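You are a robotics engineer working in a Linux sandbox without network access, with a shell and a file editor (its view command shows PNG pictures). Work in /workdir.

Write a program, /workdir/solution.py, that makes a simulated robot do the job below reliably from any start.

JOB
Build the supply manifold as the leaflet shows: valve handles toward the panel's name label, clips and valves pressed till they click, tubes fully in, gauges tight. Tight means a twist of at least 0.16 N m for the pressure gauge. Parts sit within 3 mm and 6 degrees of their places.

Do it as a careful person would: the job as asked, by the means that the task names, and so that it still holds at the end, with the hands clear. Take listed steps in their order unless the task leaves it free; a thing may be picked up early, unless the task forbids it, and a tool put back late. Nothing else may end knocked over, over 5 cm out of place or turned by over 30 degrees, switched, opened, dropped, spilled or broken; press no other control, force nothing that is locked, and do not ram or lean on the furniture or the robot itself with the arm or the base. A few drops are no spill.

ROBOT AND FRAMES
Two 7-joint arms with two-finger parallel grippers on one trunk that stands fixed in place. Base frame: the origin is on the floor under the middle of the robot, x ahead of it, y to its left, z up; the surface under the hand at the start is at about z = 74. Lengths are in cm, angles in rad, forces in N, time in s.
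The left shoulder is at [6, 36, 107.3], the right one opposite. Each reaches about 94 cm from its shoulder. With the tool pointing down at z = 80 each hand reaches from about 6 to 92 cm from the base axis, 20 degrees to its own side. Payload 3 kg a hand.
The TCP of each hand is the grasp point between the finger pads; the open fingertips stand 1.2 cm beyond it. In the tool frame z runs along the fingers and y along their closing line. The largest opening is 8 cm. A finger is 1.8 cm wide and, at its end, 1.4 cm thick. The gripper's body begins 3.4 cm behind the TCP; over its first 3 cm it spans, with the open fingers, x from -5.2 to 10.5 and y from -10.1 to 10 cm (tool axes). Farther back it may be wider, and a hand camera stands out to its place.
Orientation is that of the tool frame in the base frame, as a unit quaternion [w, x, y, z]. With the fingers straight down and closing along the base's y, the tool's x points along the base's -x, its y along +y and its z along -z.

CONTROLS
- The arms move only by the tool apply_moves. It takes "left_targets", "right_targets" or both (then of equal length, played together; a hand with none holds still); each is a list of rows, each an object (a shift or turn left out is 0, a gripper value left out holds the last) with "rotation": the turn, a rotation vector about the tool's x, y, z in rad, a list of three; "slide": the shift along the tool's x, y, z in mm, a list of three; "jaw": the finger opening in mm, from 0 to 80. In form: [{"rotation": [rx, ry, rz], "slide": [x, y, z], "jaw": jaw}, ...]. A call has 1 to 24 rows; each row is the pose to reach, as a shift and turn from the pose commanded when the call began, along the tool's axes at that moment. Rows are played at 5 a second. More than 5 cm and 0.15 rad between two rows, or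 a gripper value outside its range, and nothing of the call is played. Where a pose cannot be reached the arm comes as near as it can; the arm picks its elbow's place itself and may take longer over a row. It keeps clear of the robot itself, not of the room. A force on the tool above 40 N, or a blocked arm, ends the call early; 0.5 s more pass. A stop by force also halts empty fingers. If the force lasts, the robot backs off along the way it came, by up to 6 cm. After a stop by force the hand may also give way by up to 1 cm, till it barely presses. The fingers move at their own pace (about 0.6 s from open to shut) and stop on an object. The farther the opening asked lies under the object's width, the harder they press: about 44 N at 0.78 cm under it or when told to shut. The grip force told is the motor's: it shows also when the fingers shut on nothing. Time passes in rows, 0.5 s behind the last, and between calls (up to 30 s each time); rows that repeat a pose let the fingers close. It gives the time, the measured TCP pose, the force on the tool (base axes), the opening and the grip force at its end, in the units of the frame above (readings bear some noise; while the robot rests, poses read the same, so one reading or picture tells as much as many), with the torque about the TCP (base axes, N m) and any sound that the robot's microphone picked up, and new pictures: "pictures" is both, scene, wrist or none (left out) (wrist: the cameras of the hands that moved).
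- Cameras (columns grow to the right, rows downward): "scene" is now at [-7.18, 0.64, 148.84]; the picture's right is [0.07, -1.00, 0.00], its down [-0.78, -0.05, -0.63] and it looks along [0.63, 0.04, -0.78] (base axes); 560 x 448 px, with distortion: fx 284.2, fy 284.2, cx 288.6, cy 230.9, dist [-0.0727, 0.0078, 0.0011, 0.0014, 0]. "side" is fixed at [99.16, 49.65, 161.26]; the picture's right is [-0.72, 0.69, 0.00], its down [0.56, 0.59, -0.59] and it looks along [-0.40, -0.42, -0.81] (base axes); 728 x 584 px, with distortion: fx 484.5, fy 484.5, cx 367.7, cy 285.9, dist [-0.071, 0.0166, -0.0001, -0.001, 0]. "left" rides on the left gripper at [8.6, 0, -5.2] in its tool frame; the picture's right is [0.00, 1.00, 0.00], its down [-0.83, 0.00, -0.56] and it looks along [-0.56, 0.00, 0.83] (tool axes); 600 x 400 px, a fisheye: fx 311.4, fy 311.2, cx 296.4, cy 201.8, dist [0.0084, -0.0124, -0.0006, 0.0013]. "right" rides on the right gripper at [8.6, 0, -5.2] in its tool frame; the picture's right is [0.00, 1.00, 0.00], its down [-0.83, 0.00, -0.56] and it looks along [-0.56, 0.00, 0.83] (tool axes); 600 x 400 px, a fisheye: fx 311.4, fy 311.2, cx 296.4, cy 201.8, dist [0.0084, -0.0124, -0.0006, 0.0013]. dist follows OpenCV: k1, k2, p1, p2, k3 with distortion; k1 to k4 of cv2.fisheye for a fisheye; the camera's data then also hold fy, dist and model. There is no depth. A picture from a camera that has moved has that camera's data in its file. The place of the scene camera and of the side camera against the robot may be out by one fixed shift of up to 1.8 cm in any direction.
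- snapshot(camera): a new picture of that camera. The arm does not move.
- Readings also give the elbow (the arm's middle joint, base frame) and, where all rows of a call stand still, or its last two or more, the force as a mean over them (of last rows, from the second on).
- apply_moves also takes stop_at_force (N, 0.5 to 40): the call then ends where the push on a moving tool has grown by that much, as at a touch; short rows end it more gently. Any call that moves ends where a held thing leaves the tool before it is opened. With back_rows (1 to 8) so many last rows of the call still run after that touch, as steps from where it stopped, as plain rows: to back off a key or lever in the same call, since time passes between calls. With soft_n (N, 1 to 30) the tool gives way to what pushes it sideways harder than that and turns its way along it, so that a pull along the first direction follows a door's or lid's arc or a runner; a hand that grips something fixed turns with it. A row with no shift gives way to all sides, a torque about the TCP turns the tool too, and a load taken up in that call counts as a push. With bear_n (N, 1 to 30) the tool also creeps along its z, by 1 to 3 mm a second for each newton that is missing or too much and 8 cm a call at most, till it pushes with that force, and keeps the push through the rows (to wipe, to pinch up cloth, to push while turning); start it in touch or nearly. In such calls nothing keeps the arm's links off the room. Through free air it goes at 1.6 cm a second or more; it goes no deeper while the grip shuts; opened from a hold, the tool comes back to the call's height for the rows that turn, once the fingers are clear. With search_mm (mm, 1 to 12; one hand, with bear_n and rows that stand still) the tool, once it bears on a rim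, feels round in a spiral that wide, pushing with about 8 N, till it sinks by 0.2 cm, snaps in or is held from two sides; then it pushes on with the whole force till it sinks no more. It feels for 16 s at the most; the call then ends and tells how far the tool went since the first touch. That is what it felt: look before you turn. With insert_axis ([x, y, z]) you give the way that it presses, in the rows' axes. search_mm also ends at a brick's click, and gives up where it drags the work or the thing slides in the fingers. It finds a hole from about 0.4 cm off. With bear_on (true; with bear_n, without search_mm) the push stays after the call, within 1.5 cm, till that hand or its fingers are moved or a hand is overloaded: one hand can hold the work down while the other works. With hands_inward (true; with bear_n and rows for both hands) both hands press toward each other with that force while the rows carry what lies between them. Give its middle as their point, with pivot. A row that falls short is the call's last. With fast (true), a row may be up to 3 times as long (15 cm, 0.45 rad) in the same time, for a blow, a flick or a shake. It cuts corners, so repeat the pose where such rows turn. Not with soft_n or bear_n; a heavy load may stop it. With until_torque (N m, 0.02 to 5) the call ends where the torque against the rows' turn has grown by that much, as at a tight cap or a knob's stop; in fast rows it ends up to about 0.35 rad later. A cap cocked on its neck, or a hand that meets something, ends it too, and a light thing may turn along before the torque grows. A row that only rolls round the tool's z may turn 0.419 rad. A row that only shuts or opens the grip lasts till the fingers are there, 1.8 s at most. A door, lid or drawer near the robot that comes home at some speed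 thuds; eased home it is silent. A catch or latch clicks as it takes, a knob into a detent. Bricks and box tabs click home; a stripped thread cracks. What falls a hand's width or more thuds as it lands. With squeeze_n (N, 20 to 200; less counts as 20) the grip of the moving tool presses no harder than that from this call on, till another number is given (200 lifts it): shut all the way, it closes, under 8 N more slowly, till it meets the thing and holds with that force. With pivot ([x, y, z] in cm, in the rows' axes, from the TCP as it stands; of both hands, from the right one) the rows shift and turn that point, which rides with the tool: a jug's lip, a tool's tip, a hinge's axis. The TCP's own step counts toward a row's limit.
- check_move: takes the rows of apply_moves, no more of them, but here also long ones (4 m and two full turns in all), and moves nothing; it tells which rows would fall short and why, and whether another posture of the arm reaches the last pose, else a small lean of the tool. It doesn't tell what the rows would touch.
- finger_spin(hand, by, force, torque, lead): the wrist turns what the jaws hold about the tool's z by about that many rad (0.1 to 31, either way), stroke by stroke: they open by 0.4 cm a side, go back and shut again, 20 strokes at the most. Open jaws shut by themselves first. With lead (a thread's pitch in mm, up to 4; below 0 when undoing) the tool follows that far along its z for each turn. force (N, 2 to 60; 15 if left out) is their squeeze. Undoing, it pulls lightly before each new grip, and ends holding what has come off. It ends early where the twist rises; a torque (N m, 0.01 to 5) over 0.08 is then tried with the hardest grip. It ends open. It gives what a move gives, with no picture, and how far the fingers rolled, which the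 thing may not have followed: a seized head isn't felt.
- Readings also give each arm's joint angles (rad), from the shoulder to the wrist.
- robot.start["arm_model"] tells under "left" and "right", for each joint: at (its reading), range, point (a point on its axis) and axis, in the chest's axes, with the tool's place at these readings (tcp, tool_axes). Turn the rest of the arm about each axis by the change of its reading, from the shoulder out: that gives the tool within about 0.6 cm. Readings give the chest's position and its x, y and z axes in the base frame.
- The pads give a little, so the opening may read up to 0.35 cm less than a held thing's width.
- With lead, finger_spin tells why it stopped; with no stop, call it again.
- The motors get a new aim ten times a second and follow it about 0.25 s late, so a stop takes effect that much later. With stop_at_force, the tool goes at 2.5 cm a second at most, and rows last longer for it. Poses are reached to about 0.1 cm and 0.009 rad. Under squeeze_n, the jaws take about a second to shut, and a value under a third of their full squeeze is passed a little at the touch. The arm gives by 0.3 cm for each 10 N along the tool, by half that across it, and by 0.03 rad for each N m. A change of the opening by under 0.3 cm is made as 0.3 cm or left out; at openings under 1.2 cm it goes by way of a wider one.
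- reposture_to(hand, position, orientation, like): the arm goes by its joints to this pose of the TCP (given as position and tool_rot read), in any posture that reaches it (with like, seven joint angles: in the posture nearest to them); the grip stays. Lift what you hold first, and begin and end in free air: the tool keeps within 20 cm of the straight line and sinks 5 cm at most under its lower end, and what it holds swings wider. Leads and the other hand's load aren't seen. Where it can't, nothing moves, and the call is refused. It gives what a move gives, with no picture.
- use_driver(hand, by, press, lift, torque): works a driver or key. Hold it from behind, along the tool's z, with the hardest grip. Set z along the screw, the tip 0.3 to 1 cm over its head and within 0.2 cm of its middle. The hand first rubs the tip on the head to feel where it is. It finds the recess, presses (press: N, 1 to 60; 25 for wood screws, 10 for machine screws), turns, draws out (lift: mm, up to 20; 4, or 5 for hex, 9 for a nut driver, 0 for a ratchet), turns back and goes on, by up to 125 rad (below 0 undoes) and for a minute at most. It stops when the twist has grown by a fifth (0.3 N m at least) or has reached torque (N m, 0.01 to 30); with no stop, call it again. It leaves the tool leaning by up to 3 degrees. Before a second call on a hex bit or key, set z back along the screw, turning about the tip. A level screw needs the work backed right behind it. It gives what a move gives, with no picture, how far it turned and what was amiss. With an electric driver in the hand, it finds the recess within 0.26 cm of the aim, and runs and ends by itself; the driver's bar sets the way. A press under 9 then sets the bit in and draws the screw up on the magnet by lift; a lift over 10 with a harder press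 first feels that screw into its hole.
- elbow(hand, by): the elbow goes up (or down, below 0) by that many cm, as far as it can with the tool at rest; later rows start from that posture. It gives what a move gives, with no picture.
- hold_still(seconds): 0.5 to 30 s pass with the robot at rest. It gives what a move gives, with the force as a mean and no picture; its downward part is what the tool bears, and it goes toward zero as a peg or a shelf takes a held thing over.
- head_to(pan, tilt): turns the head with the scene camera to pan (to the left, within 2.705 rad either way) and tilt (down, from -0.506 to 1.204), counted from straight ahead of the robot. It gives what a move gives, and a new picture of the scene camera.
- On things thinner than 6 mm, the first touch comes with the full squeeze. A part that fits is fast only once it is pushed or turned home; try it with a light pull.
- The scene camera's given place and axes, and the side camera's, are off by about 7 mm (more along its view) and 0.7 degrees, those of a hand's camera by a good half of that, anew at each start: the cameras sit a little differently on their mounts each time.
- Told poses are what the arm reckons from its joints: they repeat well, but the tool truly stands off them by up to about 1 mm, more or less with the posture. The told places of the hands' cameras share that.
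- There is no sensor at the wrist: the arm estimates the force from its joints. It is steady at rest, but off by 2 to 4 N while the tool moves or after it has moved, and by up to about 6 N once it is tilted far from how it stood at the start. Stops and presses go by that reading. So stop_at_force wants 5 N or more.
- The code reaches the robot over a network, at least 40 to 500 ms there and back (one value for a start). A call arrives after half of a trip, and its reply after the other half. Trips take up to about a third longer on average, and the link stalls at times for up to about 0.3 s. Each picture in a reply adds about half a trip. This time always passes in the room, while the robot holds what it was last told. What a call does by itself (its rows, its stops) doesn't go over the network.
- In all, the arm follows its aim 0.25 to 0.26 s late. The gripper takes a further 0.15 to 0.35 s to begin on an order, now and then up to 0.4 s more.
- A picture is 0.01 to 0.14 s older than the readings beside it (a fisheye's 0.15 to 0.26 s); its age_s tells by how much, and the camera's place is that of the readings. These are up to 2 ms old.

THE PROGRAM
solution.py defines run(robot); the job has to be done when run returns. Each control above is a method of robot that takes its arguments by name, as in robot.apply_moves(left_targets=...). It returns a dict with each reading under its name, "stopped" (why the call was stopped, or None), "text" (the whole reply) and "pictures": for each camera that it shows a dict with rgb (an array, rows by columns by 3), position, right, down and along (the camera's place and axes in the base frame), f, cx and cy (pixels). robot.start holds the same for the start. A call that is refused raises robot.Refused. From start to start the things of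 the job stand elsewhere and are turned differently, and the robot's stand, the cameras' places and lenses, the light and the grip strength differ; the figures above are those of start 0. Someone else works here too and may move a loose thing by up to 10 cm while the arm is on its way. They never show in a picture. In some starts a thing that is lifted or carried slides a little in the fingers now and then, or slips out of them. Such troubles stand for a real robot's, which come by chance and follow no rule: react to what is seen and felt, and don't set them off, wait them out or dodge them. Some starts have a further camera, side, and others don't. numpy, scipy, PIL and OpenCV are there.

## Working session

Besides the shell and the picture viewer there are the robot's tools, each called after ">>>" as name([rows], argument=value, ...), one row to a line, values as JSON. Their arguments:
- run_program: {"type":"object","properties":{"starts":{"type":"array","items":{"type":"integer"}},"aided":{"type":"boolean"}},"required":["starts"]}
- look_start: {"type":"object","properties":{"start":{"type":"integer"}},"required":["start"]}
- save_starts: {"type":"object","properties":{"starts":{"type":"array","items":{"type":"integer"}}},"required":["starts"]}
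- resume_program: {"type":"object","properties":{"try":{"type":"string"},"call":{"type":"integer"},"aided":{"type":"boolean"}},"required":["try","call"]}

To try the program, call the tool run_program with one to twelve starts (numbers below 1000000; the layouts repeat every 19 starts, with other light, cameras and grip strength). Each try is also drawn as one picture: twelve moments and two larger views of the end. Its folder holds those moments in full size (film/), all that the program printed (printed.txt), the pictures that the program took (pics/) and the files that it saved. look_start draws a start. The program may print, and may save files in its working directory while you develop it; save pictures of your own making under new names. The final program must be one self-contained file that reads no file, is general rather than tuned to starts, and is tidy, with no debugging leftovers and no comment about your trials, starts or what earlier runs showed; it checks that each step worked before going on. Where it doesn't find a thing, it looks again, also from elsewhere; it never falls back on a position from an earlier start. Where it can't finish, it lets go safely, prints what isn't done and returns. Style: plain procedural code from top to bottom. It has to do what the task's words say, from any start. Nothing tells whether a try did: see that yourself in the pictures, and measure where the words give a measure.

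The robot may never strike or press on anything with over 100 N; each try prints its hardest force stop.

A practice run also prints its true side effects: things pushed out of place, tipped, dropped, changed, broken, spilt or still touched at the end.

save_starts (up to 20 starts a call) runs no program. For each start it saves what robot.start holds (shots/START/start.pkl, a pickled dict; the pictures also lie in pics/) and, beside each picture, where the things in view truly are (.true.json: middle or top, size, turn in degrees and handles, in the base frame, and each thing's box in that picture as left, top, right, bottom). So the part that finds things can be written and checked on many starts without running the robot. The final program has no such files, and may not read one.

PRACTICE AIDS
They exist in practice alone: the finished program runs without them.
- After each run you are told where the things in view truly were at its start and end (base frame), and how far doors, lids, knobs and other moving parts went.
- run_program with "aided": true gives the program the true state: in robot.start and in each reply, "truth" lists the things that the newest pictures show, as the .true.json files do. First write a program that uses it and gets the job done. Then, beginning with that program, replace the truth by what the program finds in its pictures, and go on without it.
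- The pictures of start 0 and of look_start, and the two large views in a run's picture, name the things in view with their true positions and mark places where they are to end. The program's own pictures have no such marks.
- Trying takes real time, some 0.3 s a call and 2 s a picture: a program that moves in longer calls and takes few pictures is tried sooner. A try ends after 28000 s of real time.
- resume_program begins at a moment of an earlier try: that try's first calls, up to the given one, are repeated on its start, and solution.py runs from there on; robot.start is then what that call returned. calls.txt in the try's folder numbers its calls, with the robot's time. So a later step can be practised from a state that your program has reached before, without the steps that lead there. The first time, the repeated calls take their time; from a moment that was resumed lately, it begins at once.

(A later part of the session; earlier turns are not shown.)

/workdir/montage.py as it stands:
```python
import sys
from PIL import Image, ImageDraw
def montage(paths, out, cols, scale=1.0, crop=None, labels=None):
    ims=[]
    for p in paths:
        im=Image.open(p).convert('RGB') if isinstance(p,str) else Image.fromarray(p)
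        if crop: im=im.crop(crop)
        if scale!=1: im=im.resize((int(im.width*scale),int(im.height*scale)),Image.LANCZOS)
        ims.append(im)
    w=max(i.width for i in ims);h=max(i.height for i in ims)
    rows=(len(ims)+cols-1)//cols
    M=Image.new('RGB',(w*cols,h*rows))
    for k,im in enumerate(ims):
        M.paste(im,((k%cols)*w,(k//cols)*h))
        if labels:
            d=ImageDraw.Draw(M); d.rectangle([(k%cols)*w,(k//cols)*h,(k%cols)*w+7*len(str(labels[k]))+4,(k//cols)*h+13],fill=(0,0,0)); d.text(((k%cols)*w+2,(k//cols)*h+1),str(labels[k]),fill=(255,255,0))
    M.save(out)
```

```bash
cd /workdir && cat src/h_look.py
```

```text
# ---------------------------------------------------------------- looking

CAMERA = frame((8.6, 0, -5.2), (-0.563, 0, 0.8265), Y)
STOCK = {"header": {"red": 1, "blue": 1}, "tube": {"red": 3, "blue": 3}, "gauge": {None: 2},
         "valve": {"red": 3, "blue": 3}, "clip": {None: 4}}
UNSEEN = TABLE + 8.6


def look(arm):
    """A new view from a hand's camera."""
    hands = np.concatenate([hand_solids(tool_pose(which), opening(which), which == arm) for which in ARMS])
    loads = [(hold.thing, placed(hold.thing.pose, hold.thing.solids, 0.2)) for hold in state.holds.values()]
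    for _, solids in loads:
        solids["colour"] = COLOURS.index("other")
    view = new_view(arm, state.robot.snapshot(camera=arm)["pictures"][arm], hands, loads)
    return read_colours(view) if arm in state.gain else view


def view_pose(target, distance, bearing, slant):
    """The tool pose at which its camera looks at the target, `slant` off the vertical."""
    turned = turn(Z, bearing) @ turn(Y, 0.598 - slant) @ DOWN
    camera = turned @ CAMERA
    return moved(turned, np.asarray(target) - camera[..., :3, 2] * distance - camera[..., :3, 3])


def views_from(arm, poses):
    """Views, one by one, from those of the tool poses that the hand gets to."""
    for where in poses:
        clear = room_around(obstacles(), where[None], carried_points(arm))[0] >= 0.3
        if clear and posture(arm, where[None])[1][0] > 0.05:
            try:
                travel(arm, where, detours=OTHER[arm] not in state.holds)
            except Setback:
                continue
            yield look(arm)


def free_arms(target):
    """The arms that hold nothing, the nearer first."""
    return sorted(set(ARMS) - set(state.holds), key=lambda arm: norm(state.model[arm].points[0] - target))


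def look_round(target, distance=24):
    """Views of a place from several sides."""
    views = []
    for arm in free_arms(target):
        if len(views) < 4:
            bearings = SIDE[arm] * np.array([1.0, 0.0, -1.0, -2.0, -3.0])
            overhead = view_pose(target, distance + 4, 0, 0.1)
            views += views_from(arm, [*view_pose(target, distance, bearings, 0.55), overhead])
    return views


def tour():
    """Views of the whole table: from high up, round the middle, round each side, and from straight above."""
    stations = [(26, 30, 42, 0, 0.35), (30, 4, 42, -0.4, 0.45)]
    stations += [(21, 3, 30, bearing, 0.5) for bearing in (0.9, -0.2, -1.5, -2.8)]
    stations += [(22, 34, 32, bearing, 0.55) for bearing in (-3, -2, -1, 0, 1)]
    stations += [(36, 30, 29, 0, 0.3), (22, 44, 29, 0, 0.15), (8, 34, 29, 0, 0.15), (16, 20, 29, 0, 0.15)]
    views = []
    for arm, side in SIDE.items():
        poses = [view_pose((state.front + x, state.middle + side * y, TABLE + 2), distance, side * bearing, slant)
                 for x, y, distance, bearing, slant in stations]
        views += views_from(arm, poses)
        retire(arm)
    return views


def lay_ground(level, doubt):
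    """Starts the ground afresh at a level, with the walls and the stand behind the leaflet."""
    xs, ys = (CORNER[:, None, None] + CELL * np.indices(CELLS)).astype(np.float32)
    state.ground = np.where((ys > state.left - 1) | (xs > state.back - 1), WALL, level).astype(np.float32)
    for leaflet in (thing for thing in state.things if thing.kind == "leaflet"):
        x, y, _ = leaflet.pose[:3, 3]
        across = (xs - x) * leaflet.pose[0, 1] + (ys - y) * leaflet.pose[1, 1]
        behind = (xs - x) * leaflet.pose[1, 1] - (ys - y) * leaflet.pose[0, 1] + doubt
        slope = np.minimum(TABLE + 1 + behind / math.tan(LEAN), TABLE + 27 + doubt)
        state.ground = np.maximum(state.ground, np.float32(slope * (np.abs(across) < 21 + doubt) * (behind > 0)))


def look_ahead():
    """Finds the table and the leaflet with the head's camera."""
    for pan, tilt in ((0, 0.9), (0.1, 0.8), (-0.1, 1.0)):
        picture = command("head_to", pan=pan, tilt=tilt)["pictures"]["scene"]
        state.gain["scene"] = white_balance([picture["rgb"]])
        view = read_colours(new_view("scene", picture))
        if find_table(view):
            state.things = find_leaflet(view)
            if state.things:
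                return
    raise Setback("the table with the leaflet is not in sight")


def survey():
    """Finds everything on the table, and how the hands' cameras sit on their mounts."""
    look_ahead()
    leaflet = state.things[0]
    lay_ground(UNSEEN, 2.0)
    views = tour()
    for arm in ARMS:
        state.gain[arm] = white_balance([view.rgb for view in views if view.camera == arm])
    views = [read_colours(view) for view in views]
    find(evidence(views), views, "panel", {None: 1})
    if state.things[-1].kind != "panel":
        raise Setback("the panel is not in sight")
    state.panel = state.things[-1]
    refine(views, [state.panel], (), (10, 8, 6, 4, 3), [flat_prior(state.panel)], calibrate=True)
    refine(best_views(views, leaflet, 10), [leaflet], [state.panel], (16, 12, 8, 5, 3))
    volume = evidence(views)
    lay_ground(TABLE, 0.4)
    mark_cloth(volume)
    for kind, wanted in {"board": {None: 2}, **STOCK}.items():
        find(volume, views, kind, wanted)
    mark_pegs()
    for _ in range(2):
        beliefs = [belief(thing, 0.5) for thing in state.things[1:]]
        refine(views, state.things[1:], [leaflet], (3, 2), beliefs, calibrate=True)
    if lacking():
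        search()


def belief(thing, give):
    """The prior of a known thing."""
    if thing.mounted:
        home = state.panel.pose @ thing.home
        return prior(thing, home, home, [0.12, 0.1, 0.03, 0.008, 0.04 / thing.size, 0.12 / thing.size])
    return resting_prior(thing, give) if thing.kind in PARTS else flat_prior(thing, give)


def loose_parts():
    return [thing for thing in standing() if thing.kind in PARTS and not thing.mounted]


def forget(things):
    """Drops things from what is known; till they are found again, the hands keep high near their places."""
    state.things = [thing for thing in state.things if not among(thing, things)]
    state.lost += things


def lacking():
    """How many parts of each kind and colour have no known place."""
    counts = {kind: {colour: count - sum((thing.kind, thing.colour) == (kind, colour) for thing in state.things)
                     for colour, count in wanted.items()} for kind, wanted in STOCK.items()}
    return {kind: {colour: count for colour, count in wanted.items() if count > 0}
            for kind, wanted in counts.items() if max(wanted.values()) > 0}


def take_stock(views, hints):
    """Checks the known things against new views, and searches these for the parts that are lacking."""
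    if not fit_panel(views, 1.0):
        find_panel(views)
    forget(astray(views, loose_parts(), loose_parts()))
    volume = evidence(views) if lacking() else None
    for kind, wanted in lacking().items():
        known = len(state.things)
        find(volume, views, kind, wanted, [hint.pose for hint in hints if hint.kind == kind])
        astray(views, state.things[known:], state.things[known:])


def search(hints=()):
    """Looks for the lost things: round their last places first, then all over the table."""
    hints, spots = [*state.lost, *hints], [thing.pose[:2, 3] for thing in state.lost]
    ground, raised = state.ground, np.maximum(state.ground, UNSEEN)
    try:
        while spots:
            spot = np.clip(spots[0], (state.front + 5, state.right + 5), (state.front + 50, state.left - 10))
            spots = [other for other in spots[1:] if norm(other - spot) > 12]
            state.ground = raised
            views = look_round(np.append(spot, TABLE + 2), 30)
            state.ground = ground
            take_stock(views, hints)
        if lacking():
            state.ground = raised
            views = tour()
            state.ground = ground
            take_stock(views, hints)
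    finally:
        state.ground, state.lost = ground, []


def astray(views, things, updated=()):
    """Those of the things that the views show not to be in their places; the `updated` keep their fitted poses."""
    things, gone = [thing for thing in things if best_views(views, thing, 1)], []
    if not things:
        return []
    before = [thing.pose for thing in things]
    others = [thing for thing in standing() if not among(thing, things)]
    found = refine(views, things, others, (8, 6, 4, 3), [belief(thing, 0.2) for thing in things])
    for index, thing in enumerate(things):
        thing.support, thing.border = support(found, index)
        if not among(thing, updated):
            thing.pose = before[index]
        if thing.border > 25 and thing.support < (LIKELY if among(thing, updated) else 0.25):
            gone.append(thing)
        elif thing.border > 8 and thing.support < 0.25 and bareness(views, thing) > 0.35:
            gone.append(thing)
    return gone


def check_surroundings(views, target):
    """Checks that the loose parts still are where they were, and fits the target's pose anew."""
    gone = astray(views, [thing for thing in loose_parts() if gap(thing.pose, target.pose)[0] < 28], [target])
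    if gone:
        forget(gone)
        raise Setback(f"a {gone[0].kind} is no longer where it was")


def handle_offset(views, valve):
    """How far along its axis a valve's handle sits from the middle of its body."""
    found, ends = refine(views, [valve], neighbours(valve), (4, 3, 3), [belief(valve, 0.2)]), np.zeros((2, 2, 2))
    for edges in found:
        along, handle = edges.normals @ valve.pose[:3, 2], edges.owners == len(valve.solids) - 1
        trust = edges.clear * edges.worth * (np.abs(along) > 0.8) / (1 + (edges.offsets / 2.5) ** 4)
        np.add.at(ends, (1 * handle, 1 * (along > 0)), np.stack([trust * edges.offsets * edges.pixel, trust], 1))
    (body_low, body_high), (handle_low, handle_high) = ends[..., 0] / (ends[..., 1] + 0.2)
    return (handle_high - handle_low - body_high + body_low) / 2


def tell_ends(valve):
    """Looks straight across a lying valve to tell its ends apart: the handle sits a little nearer the lower one."""
    across = np.cross(Z, valve.pose[:3, 2])
    bearing = math.atan2(across[1], across[0]) + math.pi * (across @ valve.pose[:3, 1] < 0)
    stations = [(0, 0.45), (0, 0.15), (math.pi, 0.0), (1.57, 0.0), (-1.57, 0.0), (0.8, 0.0), (-0.8, 0.0)]
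    poses = [view_pose(valve.pose[:3, 3], distance, bearing + swing, slant)
             for distance in (19, 23, 28) for swing, slant in stations]
    views, offset = [], 0
    for view in itertools.chain(*(views_from(arm, poses) for arm in free_arms(valve.pose[:3, 3]))):
        views.append(view)
        check_surroundings(views, valve)
        offset = handle_offset(views, valve)
        if len(views) > 4 or len(views) > 1 and abs(offset) > 0.025:
            break
    if offset > 0:
        valve.pose = valve.pose @ FLIP
    valve.top_known = True


def carry_panel(before):
    """Lets the mounted parts follow the panel from its former pose."""
    for thing in state.things:
        if thing.mounted:
            thing.pose = state.panel.pose @ inverse(before) @ thing.pose


def fit_panel(views, give):
    """Fits the panel to the views; tells whether they bear it out."""
    panel = state.panel
    for reaches in ((10, 7, 5), (4, 3, 3)):
        before = panel.pose
        found = refine(views, [panel], neighbours(panel), reaches, [flat_prior(panel, give)])
        panel.support, panel.border = support(found)
        carry_panel(before)
    return panel.support > 0.35 or panel.border < 40


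def find_panel(views):
    """Finds the panel again, after someone has moved it."""
    panel, tried = state.panel, []
    for where, _ in itertools.islice(flat_guesses(evidence(views), "panel"), 12):
        if norm(where[:3, 3] - panel.pose[:3, 3]) < 25 or tried:
            before, panel.pose = panel.pose, where
            carry_panel(before)
            fit_panel(views, 3.0)
            fit_panel(views, 3.0)
            tried.append((panel.support * (panel.border > 40), panel.pose))
    share, where = max(tried, key=lambda entry: entry[0], default=(0, panel.pose))
    before, panel.pose = panel.pose, where
    carry_panel(before)
    if share < LIKELY:
        raise Setback("the panel is not in sight")


PADS = np.array([(x, 0, z) for x in (-0.7, 0, 0.7) for z in (-0.3, 0.3, 0.9)])


def pinched(hold, tool):
    """Whether both pads would touch the held part as it is placed now."""
    solids = placed(hold.thing.pose, hold.thing.solids)
    return all(distance_to(solids, place(tool, PADS + side * hold.width / 2 * Y)).min() < 0.25 for side in (-1, 1))


def fit_held(arm, views):
    """Measures how a part sits in the fingers; a slide is believed only where it fits the views clearly better.

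    One camera always has the same sight of the part, so its small corrections are not added up.
    """
    hold, tool = state.holds[arm], tool_pose(arm)
    thing, expected = hold.thing, tool @ hold.correction @ inverse(hold.grasp)
    slides = combinations(shift(x=np.array([0, 0.6, -0.6])), shift(z=np.array([0, 0.6, -0.6])),
                          turn(Y, np.array([0, 0.3, -0.3])))
    slides = sorted(slides, key=lambda slide: norm(move_vector(slide) * [1, 1, 1, 2, 2, 2]))
    cases = [(np.eye(4), [0.12, 0.04, 0.06, 0.02, 0.025 + 0.005 * WEIGHT[thing.kind], 0.02], (12, 9, 7, 5, 4, 4), 0.0)]
    cases += [(slide, [0.3, 0.05, 0.3, 0.04, 0.15, 0.04], (16, 12, 9, 7, 5, 4, 4), 0.12) for slide in slides]
    tried = [(0.25, thing.pose)]
    for slide, spreads, reaches, handicap in cases:
        thing.pose = tool @ slide @ inverse(tool) @ expected
        found = refine(views, [thing], neighbours(thing, 25), reaches, [prior(thing, thing.pose, tool, spreads)])
        tried.append(((support(found)[0] - handicap) * pinched(hold, tool), thing.pose))
        if not handicap and gainsaid(found) < 0.11:
            # Nothing speaks of a slide, even if the part's borders do not show against what is behind it.
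            tried.append((0.45, tried[0][1]))
            break
        if tried[-1][0] > SURE:
            break
    thing.support, thing.pose = max(tried, key=lambda entry: entry[0])
    distance, angle = gap(expected, thing.pose)
    slid = distance + 3 * angle > 0.55
    hold.grasp = inverse(thing.pose) @ tool
    hold.correction = np.eye(4) if slid or len(views) > 1 else inverse(tool) @ expected @ hold.grasp
    hold.doubtful = len(views) == 1 and (hold.doubtful or slid or thing.support < 0.45)


def side_views(arm):
    """Views of what one hand holds, from the other hand's camera."""
    other, target = OTHER[arm], state.holds[arm].thing.pose[:3, 3]
    bearings = SIDE[other] * np.array([-1.4, -0.7, -2.1, 0.0])
    poses = np.concatenate([view_pose(target, distance, bearings, 0.95) for distance in (27, 33)])
    apart = distance_to(carried_solids(arm, tool_pose(arm)), place(poses, PALM_POINTS[::4])).min(1)
    views = list(itertools.islice(views_from(other, poses[apart > 5]), 2))
    retire(other)
    return views
```

```bash
cd /workdir && cat src/f_find.py; cat src/x_dev.py
```

```text
# ---------------------------------------------------------------- finding things

# The shares of a thing's borders that the pictures must show for it to count as found.
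SURE, LIKELY = 0.55, 0.35


def find_table(view):
    """Finds the green table top in a picture from the head; there are walls at its left and behind it."""
    xs, ys = np.meshgrid(np.arange(15, 150.0), np.arange(-115, 115.0), indexing="ij")
    spots = project(view, np.stack([xs, ys, np.full_like(xs, TABLE)], -1))
    red, green, _ = np.moveaxis(sample(cv2.blur(view.light, (3, 3)), *spots), -1, 0)
    greenish = (sample(view.shares[..., 0], *spots) > 90) & (green > 1.15 * red)
    patches = ndimage.label(ndimage.binary_opening(greenish))[0]
    top = (patches > 0) & (np.bincount(patches.ravel())[patches] > 400)
    if top.sum() < 3000:
        return False
    state.front, state.back = xs[top.sum(1) > 20][0, 0], xs[top].max()
    state.right, state.left = ys[0, top.sum(0) > 20][[0, -1]]
    state.middle = (state.left + state.right) / 2
    state.table = np.array([box(((state.front + state.back) / 2, state.middle, TABLE - 1),
                                (state.back - state.front, state.left - state.right, 2), "green")], SOLID)
    return True


def find_leaflet(view):
    """Finds the white leaflet, which leans back on its stand, in a picture from the head."""
    rim = np.array([(0, side, height) for side in (-21, 21) for height in np.linspace(2, 28, 8)]
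                   + [(0, side, height) for side in np.linspace(-19, 19, 10) for height in (0, 30)])
    inward = np.where(np.abs(rim[:, 1:2]) > 20, -np.sign(rim[:, 1:2]) * Y, np.sign(15 - rim[:, 2:]) * Z)
    white = cv2.GaussianBlur(view.shares[..., COLOURS.index("white")], (0, 0), 1)
    spots = shift(*np.meshgrid(np.arange(state.front + 20, state.back - 10), state.middle + np.arange(-40, 41)), TABLE)
    found = []
    for yaw in turn(Z, np.linspace(-0.5, 0.5, 21)):
        poses = spots.reshape(-1, 4, 4) @ yaw @ turn(Y, LEAN)
        inner, outer = (sample(white, *project(view, place(poses, rim + way * inward))).mean(1) for way in (1, -1.5))
        found.append(((inner - outer).max(), poses[(inner - outer).argmax()]))
    contrast, where = max(found, key=lambda entry: entry[0])
    return [new_thing("leaflet", None, where)] if contrast > 60 else []


VOXEL = 0.4
SIGHTS = [Z] + [(turn(Z, step * math.pi / 3 + lean) @ turn(Y, lean))[:3, 2] for lean in (0.4, 0.7) for step in range(6)]


def evidence(views):
    """For a grid of places over the table, how often the views show each material there."""
    corner = np.array([state.front - 3, state.right, TABLE + VOXEL / 2])
    counts = (155, int((state.left - state.right) / VOXEL), 23)
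    grid = (np.float32(corner) + VOXEL * np.stack(np.indices(counts, np.float32), -1)).reshape(-1, counts[2], 3)
    shares = np.zeros((len(COLOURS), len(grid), counts[2]), np.float32)
    for view in views:
        distance = norm(grid[:, 5] - camera_pose(view)[:3, 3])
        free = open_pixels(view)
        visible = sample(free, *project(view, grid[:, 5].reshape(counts[:2] + (3,)))).ravel() > 0
        near = np.nonzero((distance < 58) & visible)[0]
        shown = view.shares * free[..., None]
        for part in np.array_split(near, 8) if len(near) > 8 else ():
            weight = (30 / np.maximum(distance[part], 25)).astype(np.float32) ** 2
            shares[:, part] += np.moveaxis(sample(shown, *project(view, grid[part])), -1, 0) * weight[:, None]
    seen = shares.sum(0) / 255
    shares /= 255 * (seen + 0.1)
    return SimpleNamespace(corner=corner, shares=shares.reshape(-1, *counts), seen=seen.reshape(counts))


def flat_guesses(volume, kind):
    """Poses at which a wooden slab's rim stands out from the green table, the likeliest first."""
    half = shape_of(kind, None)["solids"]["half"][0]
    green, wood = volume.shares[:2, :, :, int(2 * half[2] / VOXEL)]
    offsets = VOXEL * np.stack(np.mgrid[-55:56, -55:56], -1)
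    yaws, scores = turn(Z, np.arange(0, math.pi, 0.04)), []
    for yaw in yaws:
        beyond = (np.abs(offsets @ yaw[:2, :2]) - half[:2]).max(-1)
        kernel = -np.sign(beyond) * (np.abs(beyond) < 1.5)
        scores.append(cv2.filter2D(wood - green, -1, kernel / np.abs(kernel).sum()))
    best, scores = np.argmax(scores, 0), np.max(scores, 0)
    peaks = np.argwhere((scores == ndimage.maximum_filter(scores, 9)) & (scores > 0.15))
    for cell in sorted(map(tuple, peaks), key=lambda cell: -scores[cell]):
        for flip in ROUND[::12]:
            yield shift(*volume.corner[:2] + VOXEL * np.array(cell), TABLE) @ yaws[best[cell]] @ flip, scores[cell]


def resting_poses(kind):
    """The ways that a thing may stand or lie on the table, on a board, across its edge or on the panel."""
    lying, levels = turn(X, math.pi / 2), (0, BOARD / 2, BOARD, PANEL)
    turns = {"header": turn(X, np.array([0, 0.5, -0.5, math.pi / 2, -math.pi / 2])),
             "clip": [np.eye(4), turn(X, 0.3), turn(Y, 0.5), turn(Y, math.pi / 2)],
             "gauge": [np.eye(4), turn(X, math.pi), lying, turn(X, 1.0)],
             "valve": [np.eye(4), *turn(Y, math.pi / 2) @ turn(Z, np.array([0.5, 0.1, -0.4, -1.0, -1.57]))],
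             "tube": [np.eye(4), lying]}[kind]
    lowest = [place(turned, shape_of(kind, "red")["dense"])[:, 2].min() for turned in turns]
    return [moved(turned, (TABLE + level - low) * Z) for turned, low in zip(turns, lowest) for level in levels]


@functools.lru_cache(None)
def signatures(kind, colour):
    """For each resting pose and each material: places round the thing, and the evidence to expect there."""
    shape, chance, found = shape_of(kind, colour), np.random.default_rng(0), []
    for rest in resting_poses(kind):
        solids, marks = placed(rest, shape["solids"]), {}
        for material in set(solids["colour"]) - {len(COLOURS) - 1}:
            points = surface(solids[solids["colour"] == material], 2 * shape["spacing"])
            points = points[(points[:, 2] > TABLE) & (points[:, 2] < TABLE + 8.5)]
            if len(points):
                points = chance.choice(points, 96) + chance.normal(0, [0.7, 0.7, 0.4], (96, 3)) * shape["spacing"] * 4
                points[:, 2] = TABLE + VOXEL * (np.clip((points[:, 2] - TABLE) // VOXEL, 0, 22) + 0.5)
                first = [cast(solids, points + 40 * sight, np.tile(-sight, (96, 1)))[1] for sight in SIGHTS]
                expected = np.mean([(index >= 0) & (solids["colour"][index] == material) for index in first], 0)
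                if expected.std() > 0.08:
                    marks[material] = points, expected.astype(np.float32)
        found.append((rest, marks))
    return found


def agreement(observed, expected):
    """Concordance of each row with the expected values: 1 when alike, 0 when unrelated."""
    mean = observed.mean(1)
    spread = (observed * observed).mean(1) - mean ** 2 + expected.var() + (mean - expected.mean()) ** 2
    return 2 * (observed @ (expected - expected.mean())) / len(expected) / spread


def guesses(volume, kind, colour, taken):
    """Poses at which the evidence looks like the thing, the likeliest first; `taken` marks places to pass over."""
    size = shape_of(kind, colour)["size"]
    stride = 1 if size < 8 else 2
    yaws = turn(Z, np.linspace(0, 2 * math.pi, math.ceil(6.3 * size), endpoint=False))
    counts = volume.seen.shape
    poses, scores = [], []
    for rest, marks in signatures(kind, colour):
        level = min(int((rest[2, 3] - TABLE) / VOXEL), 22)
        filled = volume.shares[list(marks), :, :, level].sum(0)
        cells = stride * np.argwhere(((filled > 0.45) & ~taken[:, :, level])[::stride, ::stride])
        starts = (cells @ [counts[1] * counts[2], counts[2]])[:, None]
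        for yaw in yaws if len(cells) else ():
            score = 0
            for material, (points, expected) in marks.items():
                steps = np.rint((place(yaw, points) - volume.corner * Z) / VOXEL).astype(int)
                steps = steps @ [counts[1] * counts[2], counts[2], 1]
                observed = volume.shares[material].take(starts + steps, mode="clip")
                score = score + agreement(observed, expected) / len(marks)
            best = np.argsort(-score)[:60]
            poses.append(moved(yaw @ rest, np.pad(volume.corner[:2] + VOXEL * cells[best], ((0, 0), (0, 1)))))
            scores.append(score[best])
    if not poses:
        return
    poses, scores = np.concatenate(poses), np.concatenate(scores)
    order = np.argsort(-scores)[:(scores > 0.2).sum()]
    poses, scores, twins = poses[order], scores[order], combinations(either_way_up(kind), SYMMETRIES[kind])
    while len(poses):
        yield poses[0], scores[0]
        near = np.nonzero(norm(poses[:, :3, 3] - poses[0, :3, 3]) < max(1.6, size / 4))[0]
        alike = np.einsum("nij,sij->ns", poses[near, :3, :3], (poses[0] @ twins)[:, :3, :3]).max(1) > 2.6
        poses, scores = np.delete(poses, near[alike], 0), np.delete(scores, near[alike])


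def best_views(views, thing, count):
    """The nearest views that have the thing in sight."""
    points = place(thing.pose, thing.points[::7])
    worth = [in_sight(view, points).mean() / norm(view.told[:3, 3] - thing.pose[:3, 3]) for view in views]
    return [views[index] for index in np.argsort(worth)[::-1][:count] if worth[index] > 0]


def standing():
    """The known things that no hand carries."""
    return [thing for thing in state.things if not among(thing, [hold.thing for hold in state.holds.values()])]


def neighbours(thing, reach=12):
    return [other for other in standing()
            if other is not thing and norm(other.pose[:3, 3] - thing.pose[:3, 3]) < thing.size + other.size + reach]


def overlap(thing, other):
    """How deep two things reach into each other."""
    if norm(other.pose[:3, 3] - thing.pose[:3, 3]) > thing.size + other.size:
        return 0.0
    points = np.concatenate([thing.points, thing.solids["pose"][:, :3, 3]])
    return -distance_to(placed(other.pose, other.solids), place(thing.pose, points)).min()


def perched(thing, other):
    """Whether a part stands upright on the panel's pins, or on what is mounted."""
    return (other.mounted or other.kind == "panel") and abs(thing.pose[2, 2]) > 0.98 and thing.pose[2, 3] > TABLE + 6


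def flat_prior(thing, give=3.0):
    """The prior of a panel or a board: it lies flat on the table."""
    flat = shift(*thing.pose[:2, 3], TABLE) @ turn(Z, math.atan2(thing.pose[1, 0], thing.pose[0, 0]))
    return prior(thing, flat, flat, [give, give, 0.03, 0.001, 0.001, give / 12])


def swing_to(axis, goal):
    """The least turn that takes an axis to a direction."""
    across = np.cross(axis, goal)
    return spin(unit(across) * math.atan2(norm(across), axis @ goal))


def levelled(thing, where):
    """The turn nearest to `where` in which a part rests on level ground."""
    turned = pose(rotation=where[:3, :3])
    axis = turned[:3, 2] if thing.kind in ("valve", "tube", "gauge") else turned[:3, np.abs(turned[2, :3]).argmax()]
    if abs(axis[2]) > 0.75 or thing.kind in ("clip", "header"):
        return swing_to(axis, np.sign(axis[2]) * Z) @ turned
    return turned if thing.kind == "gauge" else swing_to(axis, unit(axis * [1, 1, 0])) @ turned


def resting_prior(thing, give=0.5):
    """The prior of a loose part: it touches the ground, and rests squarely on it where that is level."""
    floor, points, centre = floor_map(), place(thing.pose, thing.dense), thing.pose[:3, 3]
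    under, body = floor[cells_of(points)], thing.dense[thing.dense[:, 1] > (-1.4 if thing.kind == "valve" else -np.inf)]
    if under.max() > TABLE + PANEL + 0.3:
        return prior(thing, thing.pose, shift(*centre), [give, give, 0.1] + [0.05] * 3)
    leaning = any(other.kind in PARTS and overlap(thing, other) > -0.15 for other in neighbours(thing, 0))
    if leaning or under[norm(points[:, :2] - centre[:2]) < 0.5].min() < under.max() - 0.05 and not on_peg(thing):
        points = place(thing.pose, body)
        sunk = (cv2.erode(floor, disc(2))[cells_of(points)] - points[:, 2]).max()
        lifted, doubt = (moved(thing.pose, min(sunk, 0.4) * Z), 0.04) if sunk > -0.12 else (thing.pose, 0.15)
        return prior(thing, lifted, shift(*centre), [give, give, doubt] + [0.15] * 3)
    turned, ground = levelled(thing, thing.pose), TABLE + BOARD if on_peg(thing) else under.max()
    flat = moved(turned, np.append(centre[:2], ground - place(turned, body)[:, 2].min()))
    if thing.kind in ("valve", "tube", "gauge") and abs(flat[2, 2]) < 0.75:
        return prior(thing, flat, frame(flat[:3, 3], Z, flat[:3, 2]), [give, give, 0.04, 0.3, 0.02, 0.2])
    return prior(thing, flat, shift(*flat[:3, 3]), [give, give, 0.02, 0.004, 0.004, 0.2])


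def on_peg(thing):
    upright = thing.kind in ("valve", "tube", "gauge") and abs(thing.pose[2, 2]) > 0.95
    return upright and any(norm(peg - thing.pose[:2, 3]) < 0.6 for peg in state.pegs)


def floor_map():
    """The height of what the parts lie on."""
    return height_map([thing for thing in state.things if thing.kind in PARTS and not thing.mounted])


def mark_pegs():
    """Enters the boards' pegs in the ground; the parts that stand on them tell which way round a board lies."""
    tubes = [thing.pose[:2, 3] for thing in state.things if thing.kind == "tube"]
    for board in (thing for thing in state.things if thing.kind == "board" and tubes):
        ways = [place(board.pose, PEGS * [across, along, 1])[:, :2] for across in (1, -1) for along in (1, -1)]
        state.pegs += list(max(ways, key=lambda pegs: (cdist(pegs, tubes) < 0.8).sum()))
    for peg in state.pegs:
        points = surface(np.array([rod((*peg, TABLE + BOARD), 0.65, 2 * PEG)], SOLID), CELL / 2)
        np.maximum.at(state.ground, cells_of(points), points[:, 2].astype(np.float32))


def settle(views, thing, reaches):
    """Fits one thing to the views and notes how well they bear it out."""
    views = best_views(views, thing, 8)
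    nudges = [view.nudge for view in views]
    flat = [flat_prior(thing)] if thing.kind in ("panel", "board") else []
    thing.support, thing.border = support(refine(views, [thing], neighbours(thing), reaches, flat))
    for view, nudge in zip(views, nudges):
        view.nudge = nudge


def occupied(volume):
    """The voxels that known things fill."""
    taken = np.zeros(volume.seen.shape, bool)
    for thing in state.things:
        cells = np.rint((place(thing.pose, thing.dense) - volume.corner) / VOXEL).astype(int)
        taken[tuple(cells[((cells >= 0) & (cells < taken.shape)).all(1)].T)] = True
    return ndimage.binary_fill_holes(ndimage.binary_dilation(taken)) | cloth(volume)[..., None]


def cloth(volume):
    """Where the red rag lies: red that is broader than any part."""
    red = (volume.shares[COLOURS.index("red"), :, :, 1:6].mean(2) > 0.4).astype(np.uint8)
    return cv2.dilate(cv2.erode(cv2.morphologyEx(red, cv2.MORPH_CLOSE, disc(2)), disc(8)), disc(15)) > 0


def mark_cloth(volume):
    spots = volume.corner[:2] + VOXEL * np.argwhere(cloth(volume))
    covered = np.zeros(CELLS, np.uint8)
    covered[cells_of(spots)] = 1
    state.ground = np.maximum(state.ground, cv2.dilate(covered, disc(2)) * np.float32(TABLE + 5))


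def find(volume, views, kind, wanted, hints=()):
    """Adds things of a kind to the known things: at most `wanted` of each colour. `hints` are poses to try first."""
    reaches = (7, 5, 3, 3, 2) if kind in PARTS else (14, 10, 7, 4, 3)
    taken, tried = occupied(volume), []
    for colour, count in wanted.items():
        offered = guesses(volume, kind, colour, taken) if kind in PARTS else flat_guesses(volume, kind)
        for where, score in itertools.chain(((hint, 0.3) for hint in hints), itertools.islice(offered, 12 + 8 * count)):
            sure = pick_apart([thing for thing in tried if thing.support > SURE and thing.colour == colour], wanted)
            if len(sure) == count and score < 0.85 * min(other.score for other in sure):
                break
            thing = new_thing(kind, colour, where)
            settle(views, thing, reaches)
            thing.score = score
            if kind in REVERSIBLE and thing.pose[2, 2] < 0:
                thing.pose = thing.pose @ FLIP
            solid = [other for other in state.things if not perched(thing, other)]
            if thing.support > LIKELY and all(overlap(thing, other) < 0.5 for other in solid):
                tried.append(thing)
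    state.things += pick_apart(tried, wanted)


def pick_apart(things, wanted):
    """The best borne out of the things that do not claim the same place."""
    kept = []
    for thing in sorted(things, key=lambda thing: -thing.support - 0.3 * thing.score):
        if (sum(other.colour == thing.colour for other in kept) < wanted[thing.colour]
                and all(overlap(thing, other) < 0.4 for other in kept)):
            kept.append(thing)
    return kept


# ---- dev helpers
import pickle, time, traceback, os, resource
DEV = SimpleNamespace(calls=0, views=[], truth=None)
def true_error(t,axes=np.eye(3)):
    if not DEV.truth: return ''
    c=place(t.pose,[{'panel':(0,0,3.35),'header':(0,0,1.15),'valve':(0,-0.65,0)}.get(t.kind,(0,0,0))])[0]
    L=[x for x in DEV.truth if t.kind in x['name'] and norm(c-x['centre'])<5]
    if not L: return ' T?'
    x=min(L,key=lambda x:norm(c-x['centre'])); yaw=math.degrees(math.atan2(t.pose[1,0],t.pose[0,0])); tilt=math.degrees(math.acos(np.clip(t.pose[2,2],-1,1)))
    return f" T[err {np.round((c-x['centre'])@axes,2)} dyaw {(yaw-x['yaw']+180)%360-180:.0f} tilt {tilt:.0f}/{x['tilt']} z {x['centre'][2]}]"
def log(*a):
    with open('log.txt','a') as f: f.write(' '.join(map(str,a))+'\n')
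def sp(T):
    return f"{np.round(T[:3,3],2)} r{np.round(np.degrees(turn_vector(T)),1)}"
class Counted:
    def __init__(s,r): s.r=r
    def __getattr__(s,k):
        v=getattr(s.r,k)
        if k in ('start','Refused'): return v
        def f(**a):
            DEV.calls+=1
            r=v(**a)
            if k=='snapshot': DEV.truth=r.get('truth')
            return r
        return f
_command=command
def command(control,**a):
    r=_command(control,**a)
    arms=[k for k in ARMS if k+'_targets' in a or a.get('hand')==k]
    extra=[l for l in r['text'].split('\n') if not any(l.startswith(k) for k in ('left_','right_','clock','chest','head','left joints allow','right joints allow','stops so far','hardest press'))]
    opts={k:(np.round(v,2).tolist() if isinstance(v,list) else v) for k,v in a.items() if 'targets' not in k and k!='hand'}
    for arm in arms or ['left']:
        rows=a.get(arm+'_targets')
        last='' if not rows else f"{len(rows)}r {np.round(rows[-1]['slide'],1)} {np.round(norm(np.array(rows[-1]['rotation'])),2)} j{np.round(rows[-1].get('jaw',-1))}"
        log(f"  #{DEV.calls} {r['clock']:.1f} {control[:5]} {arm[0]} {last} {opts or ''} -> p={r[arm+'_position']} F={r.get(arm+'_mean force',r[arm+'_wrist_force'])} M={r[arm+'_wrist_torque']} o={opening(arm)} g={r[arm+'_gripper_force']} q={np.round(joints(arm),2).tolist()} ap={arms_apart(arm,joints(arm)[None],joints(OTHER[arm])[None])[0]:.0f} | {' / '.join(extra)}")
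    return r
def light(things): return [{k:v for k,v in vars(t).items() if k not in ('solids','size','spacing','rims','dense','points')} for t in things]
_look=look
def look(arm):
    v=_look(arm); v.n=DEV.calls+1
    log(f"  #{DEV.calls} look {arm} pic {v.n}")
    with open('views.pkl','ab') as f:
        pickle.dump(dict(n=v.n,arm=arm,hands=v.hands,loads=[([t is l for t in state.things].index(True),s) for l,s in v.loads],things=light(state.things),mount=dict(state.mount),
          truth=DEV.truth,tool={a:tool_pose(a) for a in ARMS},holds={a:([t is h.thing for t in state.things].index(True),h.grasp,h.width) for a,h in state.holds.items()}),f)
    return v
_refine=refine
def refine(views,things,*a,**k):
    found=_refine(views,things,*a,**k)
    if len(views)<=2 and OVERLAYS:
        for e in found:
            im=np.sqrt(2.0*e.view.light).clip(0,255).astype(np.uint8); im=cv2.resize(im,None,fx=2,fy=2,interpolation=cv2.INTER_CUBIC)
            c,r=project(e.view,e.points)
            for x,y,o,q in zip(c,r,e.offsets,e.clear):
                col=(255,0,255) if q<0.15 else (0,255,0) if abs(o)<0.8 else (255,255,0) if o>0 else (0,255,255)
                cv2.circle(im,(int(((x+0.5)*2-0.5)*16),int(((y+0.5)*2-0.5)*16)),20,col,-1,cv2.LINE_AA,4)
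            cv2.imwrite(f"o{e.view.n:04d}_{things[0].kind if len(things)==1 else 'all'}.jpg",im[...,::-1])
    return found
def traced(name,after=None,before=None):
    inner=globals()[name]
    def outer(*a,**k):
        b=before(*a,**k) if before else None
        try: r=inner(*a,**k)
        except Setback as e:
            log(f'!! {name}: {e}'); raise
        if after: log(f'{name}:',after(b,r,*a,**k))
        return r
    globals()[name]=outer
traced('fit_held',lambda b,r,arm,views:f"{state.holds[arm].thing.kind} sup {state.holds[arm].thing.support:.2f} moved in tool {sp(inverse(state.holds[arm].grasp)@b)} now {sp(state.holds[arm].thing.pose)}{' DOUBT'*bool(state.holds[arm].doubtful)}{true_error(state.holds[arm].thing,tool_pose(arm)[:3,:3])}",lambda arm,views:state.holds[arm].grasp)
traced('fit_panel',lambda b,r,*a:f"sup {state.panel.support:.2f}/{state.panel.border:.0f} moved {sp(inverse(b)@state.panel.pose)}",lambda *a:state.panel.pose)
traced('astray',lambda b,r,views,things,upd=():' '.join(f"{t.kind[0]}{getattr(t,'support',-1):.2f}/{getattr(t,'border',0):.0f}" for t in things if best_views(views,t,1))+' | '+' '.join(sp(moved(t.pose@inverse(pose(rotation=p[:3,:3])),-p[:3,3])) for t,p in zip(upd,b) if t)+f' GONE {[(t.kind,np.round(t.pose[:3,3],1)) for t in r]}'*bool(r),lambda views,things,upd=():[t.pose if t else None for t in upd])
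traced('plan_step',lambda b,p,c,seat:f"{time.process_time()-b:.1f}s cost {p.cost:.1f}"+(f" {p.thing.kind} at {sp(p.thing.pose)} {p.arm} w{p.width:.2f} grasp {sp(p.grasp)} lean {np.degrees(np.arccos(np.clip(-(p.thing.pose@p.grasp)[2,2],-1,1))):.0f} way {p.way and (sp(p.way.grasp),round(float(p.way.room),1))} mounting {p.mounting} goal {sp(p.goal)}" if np.isfinite(p.cost) else ''),lambda *a:time.process_time())
traced('mount',lambda b,r,arm,step:f"DONE {step.kind} off seat {sp(inverse(seat_of(step))@step.part.pose)} in panel {sp(inverse(state.panel.pose)@step.part.pose)} t={state.reply['clock']}")
traced('sits_on_seat',lambda b,r,t,step,views:f"{r} sup {t.support:.2f}/{t.border:.0f} off {sp(inverse(seat_of(step))@t.pose)}{true_error(t)} panel{true_error(state.panel)}")
traced('handle_angle',lambda b,r,arm,step:f'{np.degrees(r):.1f} {true_error(step.part)}'); traced('square_up'); traced('leave_edge',lambda b,r,arm:f'{state.holds[arm].thing.pose[0,3]-state.front:.0f} from edge, went {np.round(tool_pose(arm)[:3,3]-b,1)}',lambda arm:tool_pose(arm)[:3,3])
traced('handle_offset',lambda b,r,views,t:f"{r:.3f} views {[v.n for v in views]} {true_error(t)}")
traced('tighten',lambda b,r,*a:(r,state.reply['stopped'])); traced('push_in'); traced('side_views',lambda b,r,*a:len(r)); traced('tell_ends'); traced('next_pick'); traced('bring_within_grasp'); traced('get_rid_of_load',lambda *a:'DONE')
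traced('hand_over',lambda *a:'DONE',lambda giver,way:log('handover',giver,sp(way.meeting),'take',sp(way.grasp),way.width,way.room))
traced('inspect',lambda *a:[i for i,s in enumerate(state.steps) if not s.part],lambda:checkpoint())
traced('search',lambda *a:f'lacking {lacking()}')
traced('set_down',lambda *a:'DONE'); traced('pick',lambda *a:'DONE'); traced('line_up',lambda *a:'DONE'); traced('travel')
traced('survey',lambda *a:f'cpu {time.process_time():.0f} lacking {lacking()}\n'+'\n'.join(f"   {t.kind} {t.colour} {sp(t.pose)} {getattr(t,'support',0):.2f}" for t in state.things)+f"\n mounts {[sp(m) for m in state.mount.values()]}")
def checkpoint():
    d={k:v for k,v in vars(state).items() if k not in ('robot','reply','things','panel','steps','holds','lost','model','ground')}
    idx=lambda t:None if t is None else [t is o for o in state.things].index(True)
    d.update(things=light(state.things),panel=idx(state.panel),parts=[idx(s.part) for s in state.steps],ground=cv2.imencode('.png',np.round((state.ground-70)*100).astype(np.uint16))[1],
             holds={a:dict(vars(h),thing=idx(h.thing)) for a,h in state.holds.items()},model=state.model)
    pickle.dump(d,open(f'state{DEV.calls:04d}.pkl','wb')); log(f'== checkpoint {DEV.calls}')
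def restore(d):
    vars(state).update(d); state.lost=[]; state.things=[]
    for t in d['things']:
        n=new_thing(t['kind'],t['colour'],t['pose']); vars(n).update(t); state.things.append(n)
    state.panel=state.things[d['panel']]; state.steps=leaflet_steps()
    for s,i in zip(state.steps,d['parts']): s.part=None if i is None else state.things[i]
    state.holds={a:SimpleNamespace(**dict(h,thing=state.things[h['thing']])) for a,h in d['holds'].items()}
    state.ground=(cv2.imdecode(d['ground'],-1)/100+70).astype(np.float32)
traced('advance',None,lambda step:checkpoint())
def run(robot):
    np.set_printoptions(linewidth=250,suppress=True,legacy='1.25')
    robot=Counted(robot)
    try:
        if RESUME:
            import base64
            restore(pickle.loads(base64.b64decode(RESUME))); state.robot,state.reply=robot,robot.start; DEV.calls=RESUME_CALL
        else:
            begin(robot); prepare()
        dev_job()
        finish()
    except Exception: print(traceback.format_exc()); log(traceback.format_exc())
    print('clock',state.reply['clock'],'cpu',round(time.process_time()),'MB',resource.getrusage(0).ru_maxrss//1000)
def dev_job():
    if not ORDER: return work()
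    for i in ORDER:
        if not state.steps[i].part and not accomplish(state.steps[i]): break
```

```bash
cd /workdir && cat why.py mc.py lib.py; ls runs/027_start514 | head -30
```

```text
from rep import *
np.set_printoptions(suppress=True,precision=2,linewidth=200)
def why(t,rows=14):
    g=grasps_for(t.kind); tw=SYMMETRIES[t.kind]; T=combinations(t.pose@tw,g.poses); W=np.tile(g.widths,len(tw)); maps=obstacles([t])
    lean=np.arccos(np.clip(-T[:,2,2],-1,1)); ok=(lean<1.2)&(np.abs(T[:,2,1])<0.7); T,W,lean=T[ok],W[ok],lean[ok]
    f=np.min([finger_room(maps,T@shift(z=-b),W+0.9) for b in (0,2,4)],0); p=np.min([room_around(maps,T@shift(z=-b),PALM_POINTS) for b in (0,2,4)],0)
    print(t.kind,show_pose(t.pose),'n',len(T),'finger ok',(f>0).sum(),'palm ok',(p>0).sum(),'both',((f>0)&(p>0)).sum())
    m=np.nonzero((f>0)&(p>0))[0]
    if len(m):
        cols=[W[m],f[m],p[m],np.degrees(lean[m]),T[m,2,1],T[m,0,2],T[m,1,2]]
        for arm in ARMS:
            a,r=posture(arm,T[m]); cols+=[r,np.min([posture(arm,T[m]@shift(z=-4))[1],posture(arm,moved(T[m],4*Z))[1]],0),links_room(maps,arm,a),strain(arm,T[m],maps)]
        A=np.stack(cols,1); A=A[np.argsort(-np.maximum(A[:,8],A[:,12]))]
        print('   w f p lean yz zx zy | room room4 links strain (left, right)'); print(A[:rows])
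if __name__=='__main__':
    at_checkpoint(sys.argv[1],int(sys.argv[2])); state.failed=[]
    for t in loose_parts():
        if t.kind==sys.argv[3]: why(t)
"""random dropped poses: can the part still be taken? python3 mc.py seed count"""
import sys,os; os.environ['NOTOUR']='1'
src=open('/workdir/mock.py').read().split("if __name__")[0]; exec(src)
P=builtins.print
def rest_on(t,where):
    t.pose=where; fl=floor_map(); pts=place(t.pose,t.dense); t.pose=moved(where,(fl[cells_of(pts)]-pts[:,2]).max()*Z)
    c=t.pose[:3,3]; pts=place(t.pose,t.dense); low=pts[pts[:,2]-fl[cells_of(pts)]<0.12]
    return norm(low[:,:2].mean(0)-c[:2])<1.2 and all(overlap(t,o)<0.02 for o in neighbours(t,0) if o.kind in PARTS) and c[0]>state.front+2 and c[2]<TABLE+4
def scene(seed):
    global OUT,RNG
    OUT=[]; RNG=R=np.random.default_rng(seed); n=int(R.integers(19)); world(n); k=int(R.integers(2,20))
    if os.environ.get('KIND'): k=int(R.choice([i for i,x in enumerate(state.steps) if x.kind==os.environ['KIND']]))
    for s in state.steps[:k]:
        c=[t for t in loose_parts() if (t.kind,t.colour)==(s.kind,s.colour)]; t=c[R.integers(len(c))]
        t.pose,t.home,t.mounted,s.part=seat_of(s),s.home,True,t
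    s=state.steps[k]; c=[t for t in loose_parts() if (t.kind,t.colour)==(s.kind,s.colour)]; t=c[R.integers(len(c))]; o=t.pose[:3,3].copy(); t.top_known=True
    while True:
        turns={'clip':[np.eye(4),turn(X,math.pi),turn(Y,math.pi/2)],'gauge':[turn(X,math.pi),turn(X,1.0)],'tube':[turn(X,math.pi/2)],'valve':[lying_turn(t,turn(Y,math.pi/2)@turn(Z,a)) for a in (-1,-2.2)]}[t.kind]
        w=moved(turn(Z,R.uniform(0,6.28))@turns[R.integers(len(turns))],o+np.append(R.normal(0,8,2),0))
        if rest_on(t,w): break
    rolled=False
    if t.kind=='tube':
        d=np.cross(Z,t.pose[:3,2])*0.1
        for _ in range(int(R.exponential(80))):
            b=t.pose
            if not rest_on(t,moved(b,d)) or t.pose[2,3]>b[2,3]+0.03: t.pose=b; rolled=True; break
    return n,k,s,t,rolled
if __name__=='__main__':
  for seed in (range(int(sys.argv[1]),int(sys.argv[1])+int(sys.argv[2])) if len(sys.argv)==3 else map(int,sys.argv[2:])):
    n,k,s,t,rolled=scene(seed); t0=time.time(); p=plan_step([t],seat_of(s))
    P(seed,'L',n,k,t.kind,np.round(t.pose[:3,3],1),'rolled'*rolled,f'{p.cost:.0f}',f'w{p.width:.1f} {p.thing.kind} {"h"*bool(p.way)} m{p.mounting}' if np.isfinite(p.cost) else '',f'{time.time()-t0:.0f}s',flush=True)
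"""dev: loads the solution's parts into this module"""
import glob as _g, os as _o
for _f in sorted(_g.glob('/workdir/src/[a-w]_*.py')):
    exec(compile(open(_f).read(),_f,'exec'))
import json,pickle,glob,time,sys
from PIL import Image
from montage import montage
def load_pic(path):
    d=json.load(open(path[:-4]+'.json')); d['rgb']=np.array(Image.open(path).convert('RGB')); d['path']=path
    return d
def truth_of(n):
    for cam in ('scene','side','left','right'):
        p=f'/workdir/shots/{n%19}/pics/000_{cam}.true.json'
        if _o.path.exists(p):
            t=json.load(open(p))['things']
            if len(t)>=16: return t
    return json.load(open(f'/workdir/shots/{n%19}/pics/000_scene.true.json'))['things']
PAL=np.array([(40,140,60),(235,205,160),(255,170,0),(255,0,255),(255,0,0),(0,60,255),(0,0,0),(255,255,255),(128,128,128)],float)
def reset():
    state.mount={k:np.eye(4) for k in ('left','right','scene')}; state.gain={}
    state.table=np.array([box((80,0,73),(90,150,2),'green')],SOLID)
TOLD=frame((8.68,0,-5.11),(-0.563,0,0.8265),Y)
def run_views(run):
    """views of a run that saved shots.pkl"""
    d=f'/workdir/runs/{run}'
    S=pickle.load(open(d+'/shots.pkl','rb'))
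    fs=[f for f in sorted(glob.glob(d+'/pics/*.png')) if ('left' in f or 'right' in f) and '/000_' not in f]
    pics=[load_pic(f) for f in fs]; views=[]
    for s in S:
        p=min(pics,key=lambda p:norm(np.subtract(p['position'],s['position']))+norm(np.subtract(p['along'],s['along']))) if 'rgb' not in s else s
        hands=np.concatenate([hand_solids(s['tool'][a],s['opening'][a],a==s['arm']) for a in ARMS])
        v=new_view(s['arm'],p,hands); v.tag=s.get('tag'); v.meta=s; views.append(v)
    for a in ARMS:
        if any(v.camera==a for v in views): state.gain[a]=white_balance([v.rgb for v in views if v.camera==a])
    for v in views: read_colours(v)
    return views
def truth_things(n,tilt=2):
    out=[]
    for t in truth_of(n):
        c=np.array(t['centre']);R=turn(Z,math.radians(t['yaw']));name=t['name'];col=name.split()[0]
        if t['tilt']>tilt: continue
        if 'panel' in name: out.append(new_thing('panel',None,shift(c[0],c[1],74)@R))
        elif 'header' in name: out.append(new_thing('header',col,shift(c[0],c[1],c[2]-1.12)@R))
        elif 'tube' in name: out.append(new_thing('tube',col,shift(*c)@R))
        elif 'clip' in name: out.append(new_thing('clip',None,shift(*c)@R))
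        elif 'gauge' in name: out.append(new_thing('gauge',None,shift(*c)@R))
        elif 'valve' in name: out.append(new_thing('valve',col,shift(*c)@R@shift(y=0.65)))
    return out
def overlay(view,things,others=(),scale=2,crop=None,flip=True,reach=2):
    solids,firsts=scenery([*things,*others]); e=expected_edges(view,things,solids,firsts)
    im=np.sqrt(2.0*view.light).clip(0,255).astype(np.uint8)
    im=cv2.resize(im,None,fx=scale,fy=scale,interpolation=cv2.INTER_CUBIC)
    if len(e.points):
        find_edges(e,reach); c,r=project(view,e.points)
        for x,y,o,k in zip(c,r,e.offsets,e.clear):
            col=(255,0,255) if k<0.15 else (0,255,0) if abs(o)<0.8 else (255,255,0) if o>0 else (0,255,255)
            cv2.circle(im,(int(((x+0.5)*scale-0.5)*16),int(((y+0.5)*scale-0.5)*16)),14,col,-1,cv2.LINE_AA,4)
    if crop is not None:
        c,r=project(view,np.array([crop[0]])); h=crop[1]*scale
        im=cv2.getRectSubPix(im,(2*h,2*h),(float(c[0]*scale),float(r[0]*scale)))
    return im[::-1,::-1].copy() if flip else im
def show_pose(T): 
    return f"{np.round(T[:3,3],2)} yaw {math.degrees(math.atan2(T[1,0],T[0,0])):.1f} tilt {math.degrees(math.acos(min(1,T[2,2]))):.1f}"
RUNS={**{n:f'013_start{n}' for n in (3,7,8)},**{n:f'014_start{n}' for n in (0,1,2,4,5,6,9,10,11,12,13,14)},**{n:f'015_start{n}' for n in (15,16,17,18)}}
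def open_run(n,close=False):
    reset(); views=run_views(RUNS[n])
    f=sorted(glob.glob(f'/workdir/runs/{RUNS[n]}/pics/*_scene.png'))[-1]
    v=new_view('scene',load_pic(f),None); state.gain['scene']=white_balance([v.rgb]); read_colours(v); find_table(v); state.scene=v
    state.things=[]
    return [v for v in views if close or v.tag!='close']
np.set_printoptions(linewidth=220,suppress=True,legacy='1.25')
def calibrate_truth(n,views):
    """calibrates mounts on the true panel; gives the true things"""
    th=truth_things(n); panel=[t for t in th if t.kind=='panel'][0]
    refine(views,[panel],(),(12,10,8,6,4,3,3),[(panel,panel.pose,[3,3,0.1,0.003,0.003,0.2])],True)
    return th
def rectified(views,T,w,h,res=20,med=True):
    """median picture on the plane z=0 of pose T, x right, y up"""
    xs,ys=np.meshgrid(np.arange(-w*res,w*res+1)/res,-np.arange(-h*res,h*res+1)/res)
    P=place(T,np.stack([xs,ys,0*xs],-1).reshape(-1,3)).reshape(xs.shape+(3,))
    st=[]
    for v in views:
        c,r=project(v,P); ok=(sample(open_pixels(v),c,r)>0)&(norm(P-v.told[:3,3])<45)
        im=np.sqrt(2.0*sample(v.light,c,r)); im[~ok]=np.nan
        if ok.any(): st.append(im)
    import warnings
    with warnings.catch_warnings():
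        warnings.simplefilter('ignore'); im=np.nan_to_num(np.nanmedian(st,0)).clip(0,255).astype(np.uint8)
    im=im.copy()
    for k in range(-int(w),int(w)+1):
        x=int((k+w)*res); cv2.line(im,(x,0),(x,12 if k%5==0 else 5),(255,255,0),1)
        if k%5==0: cv2.putText(im,str(k),(x-8,26),0,0.45,(255,255,0),1)
    for k in range(-int(h),int(h)+1):
        y=int((h-k)*res); cv2.line(im,(0,y),(12 if k%5==0 else 5,y),(255,255,0),1)
        if k%5==0: cv2.putText(im,str(k),(14,y+4),0,0.45,(255,255,0),1)
    return im
calls.txt
film
film.png
log.txt
pics
printed.txt
solution.py
state0069.pkl
state0094.pkl
state0116.pkl
state0143.pkl
state0177.pkl
state0199.pkl
state0238.pkl
state0291.pkl
state0362.pkl
state0452.pkl
state0468.pkl
state0485.pkl
state0504.pkl
state0593.pkl
state0609.pkl
state0628.pkl
state0646.pkl
state0666.pkl
state0686.pkl
state0706.pkl
views.pkl
```

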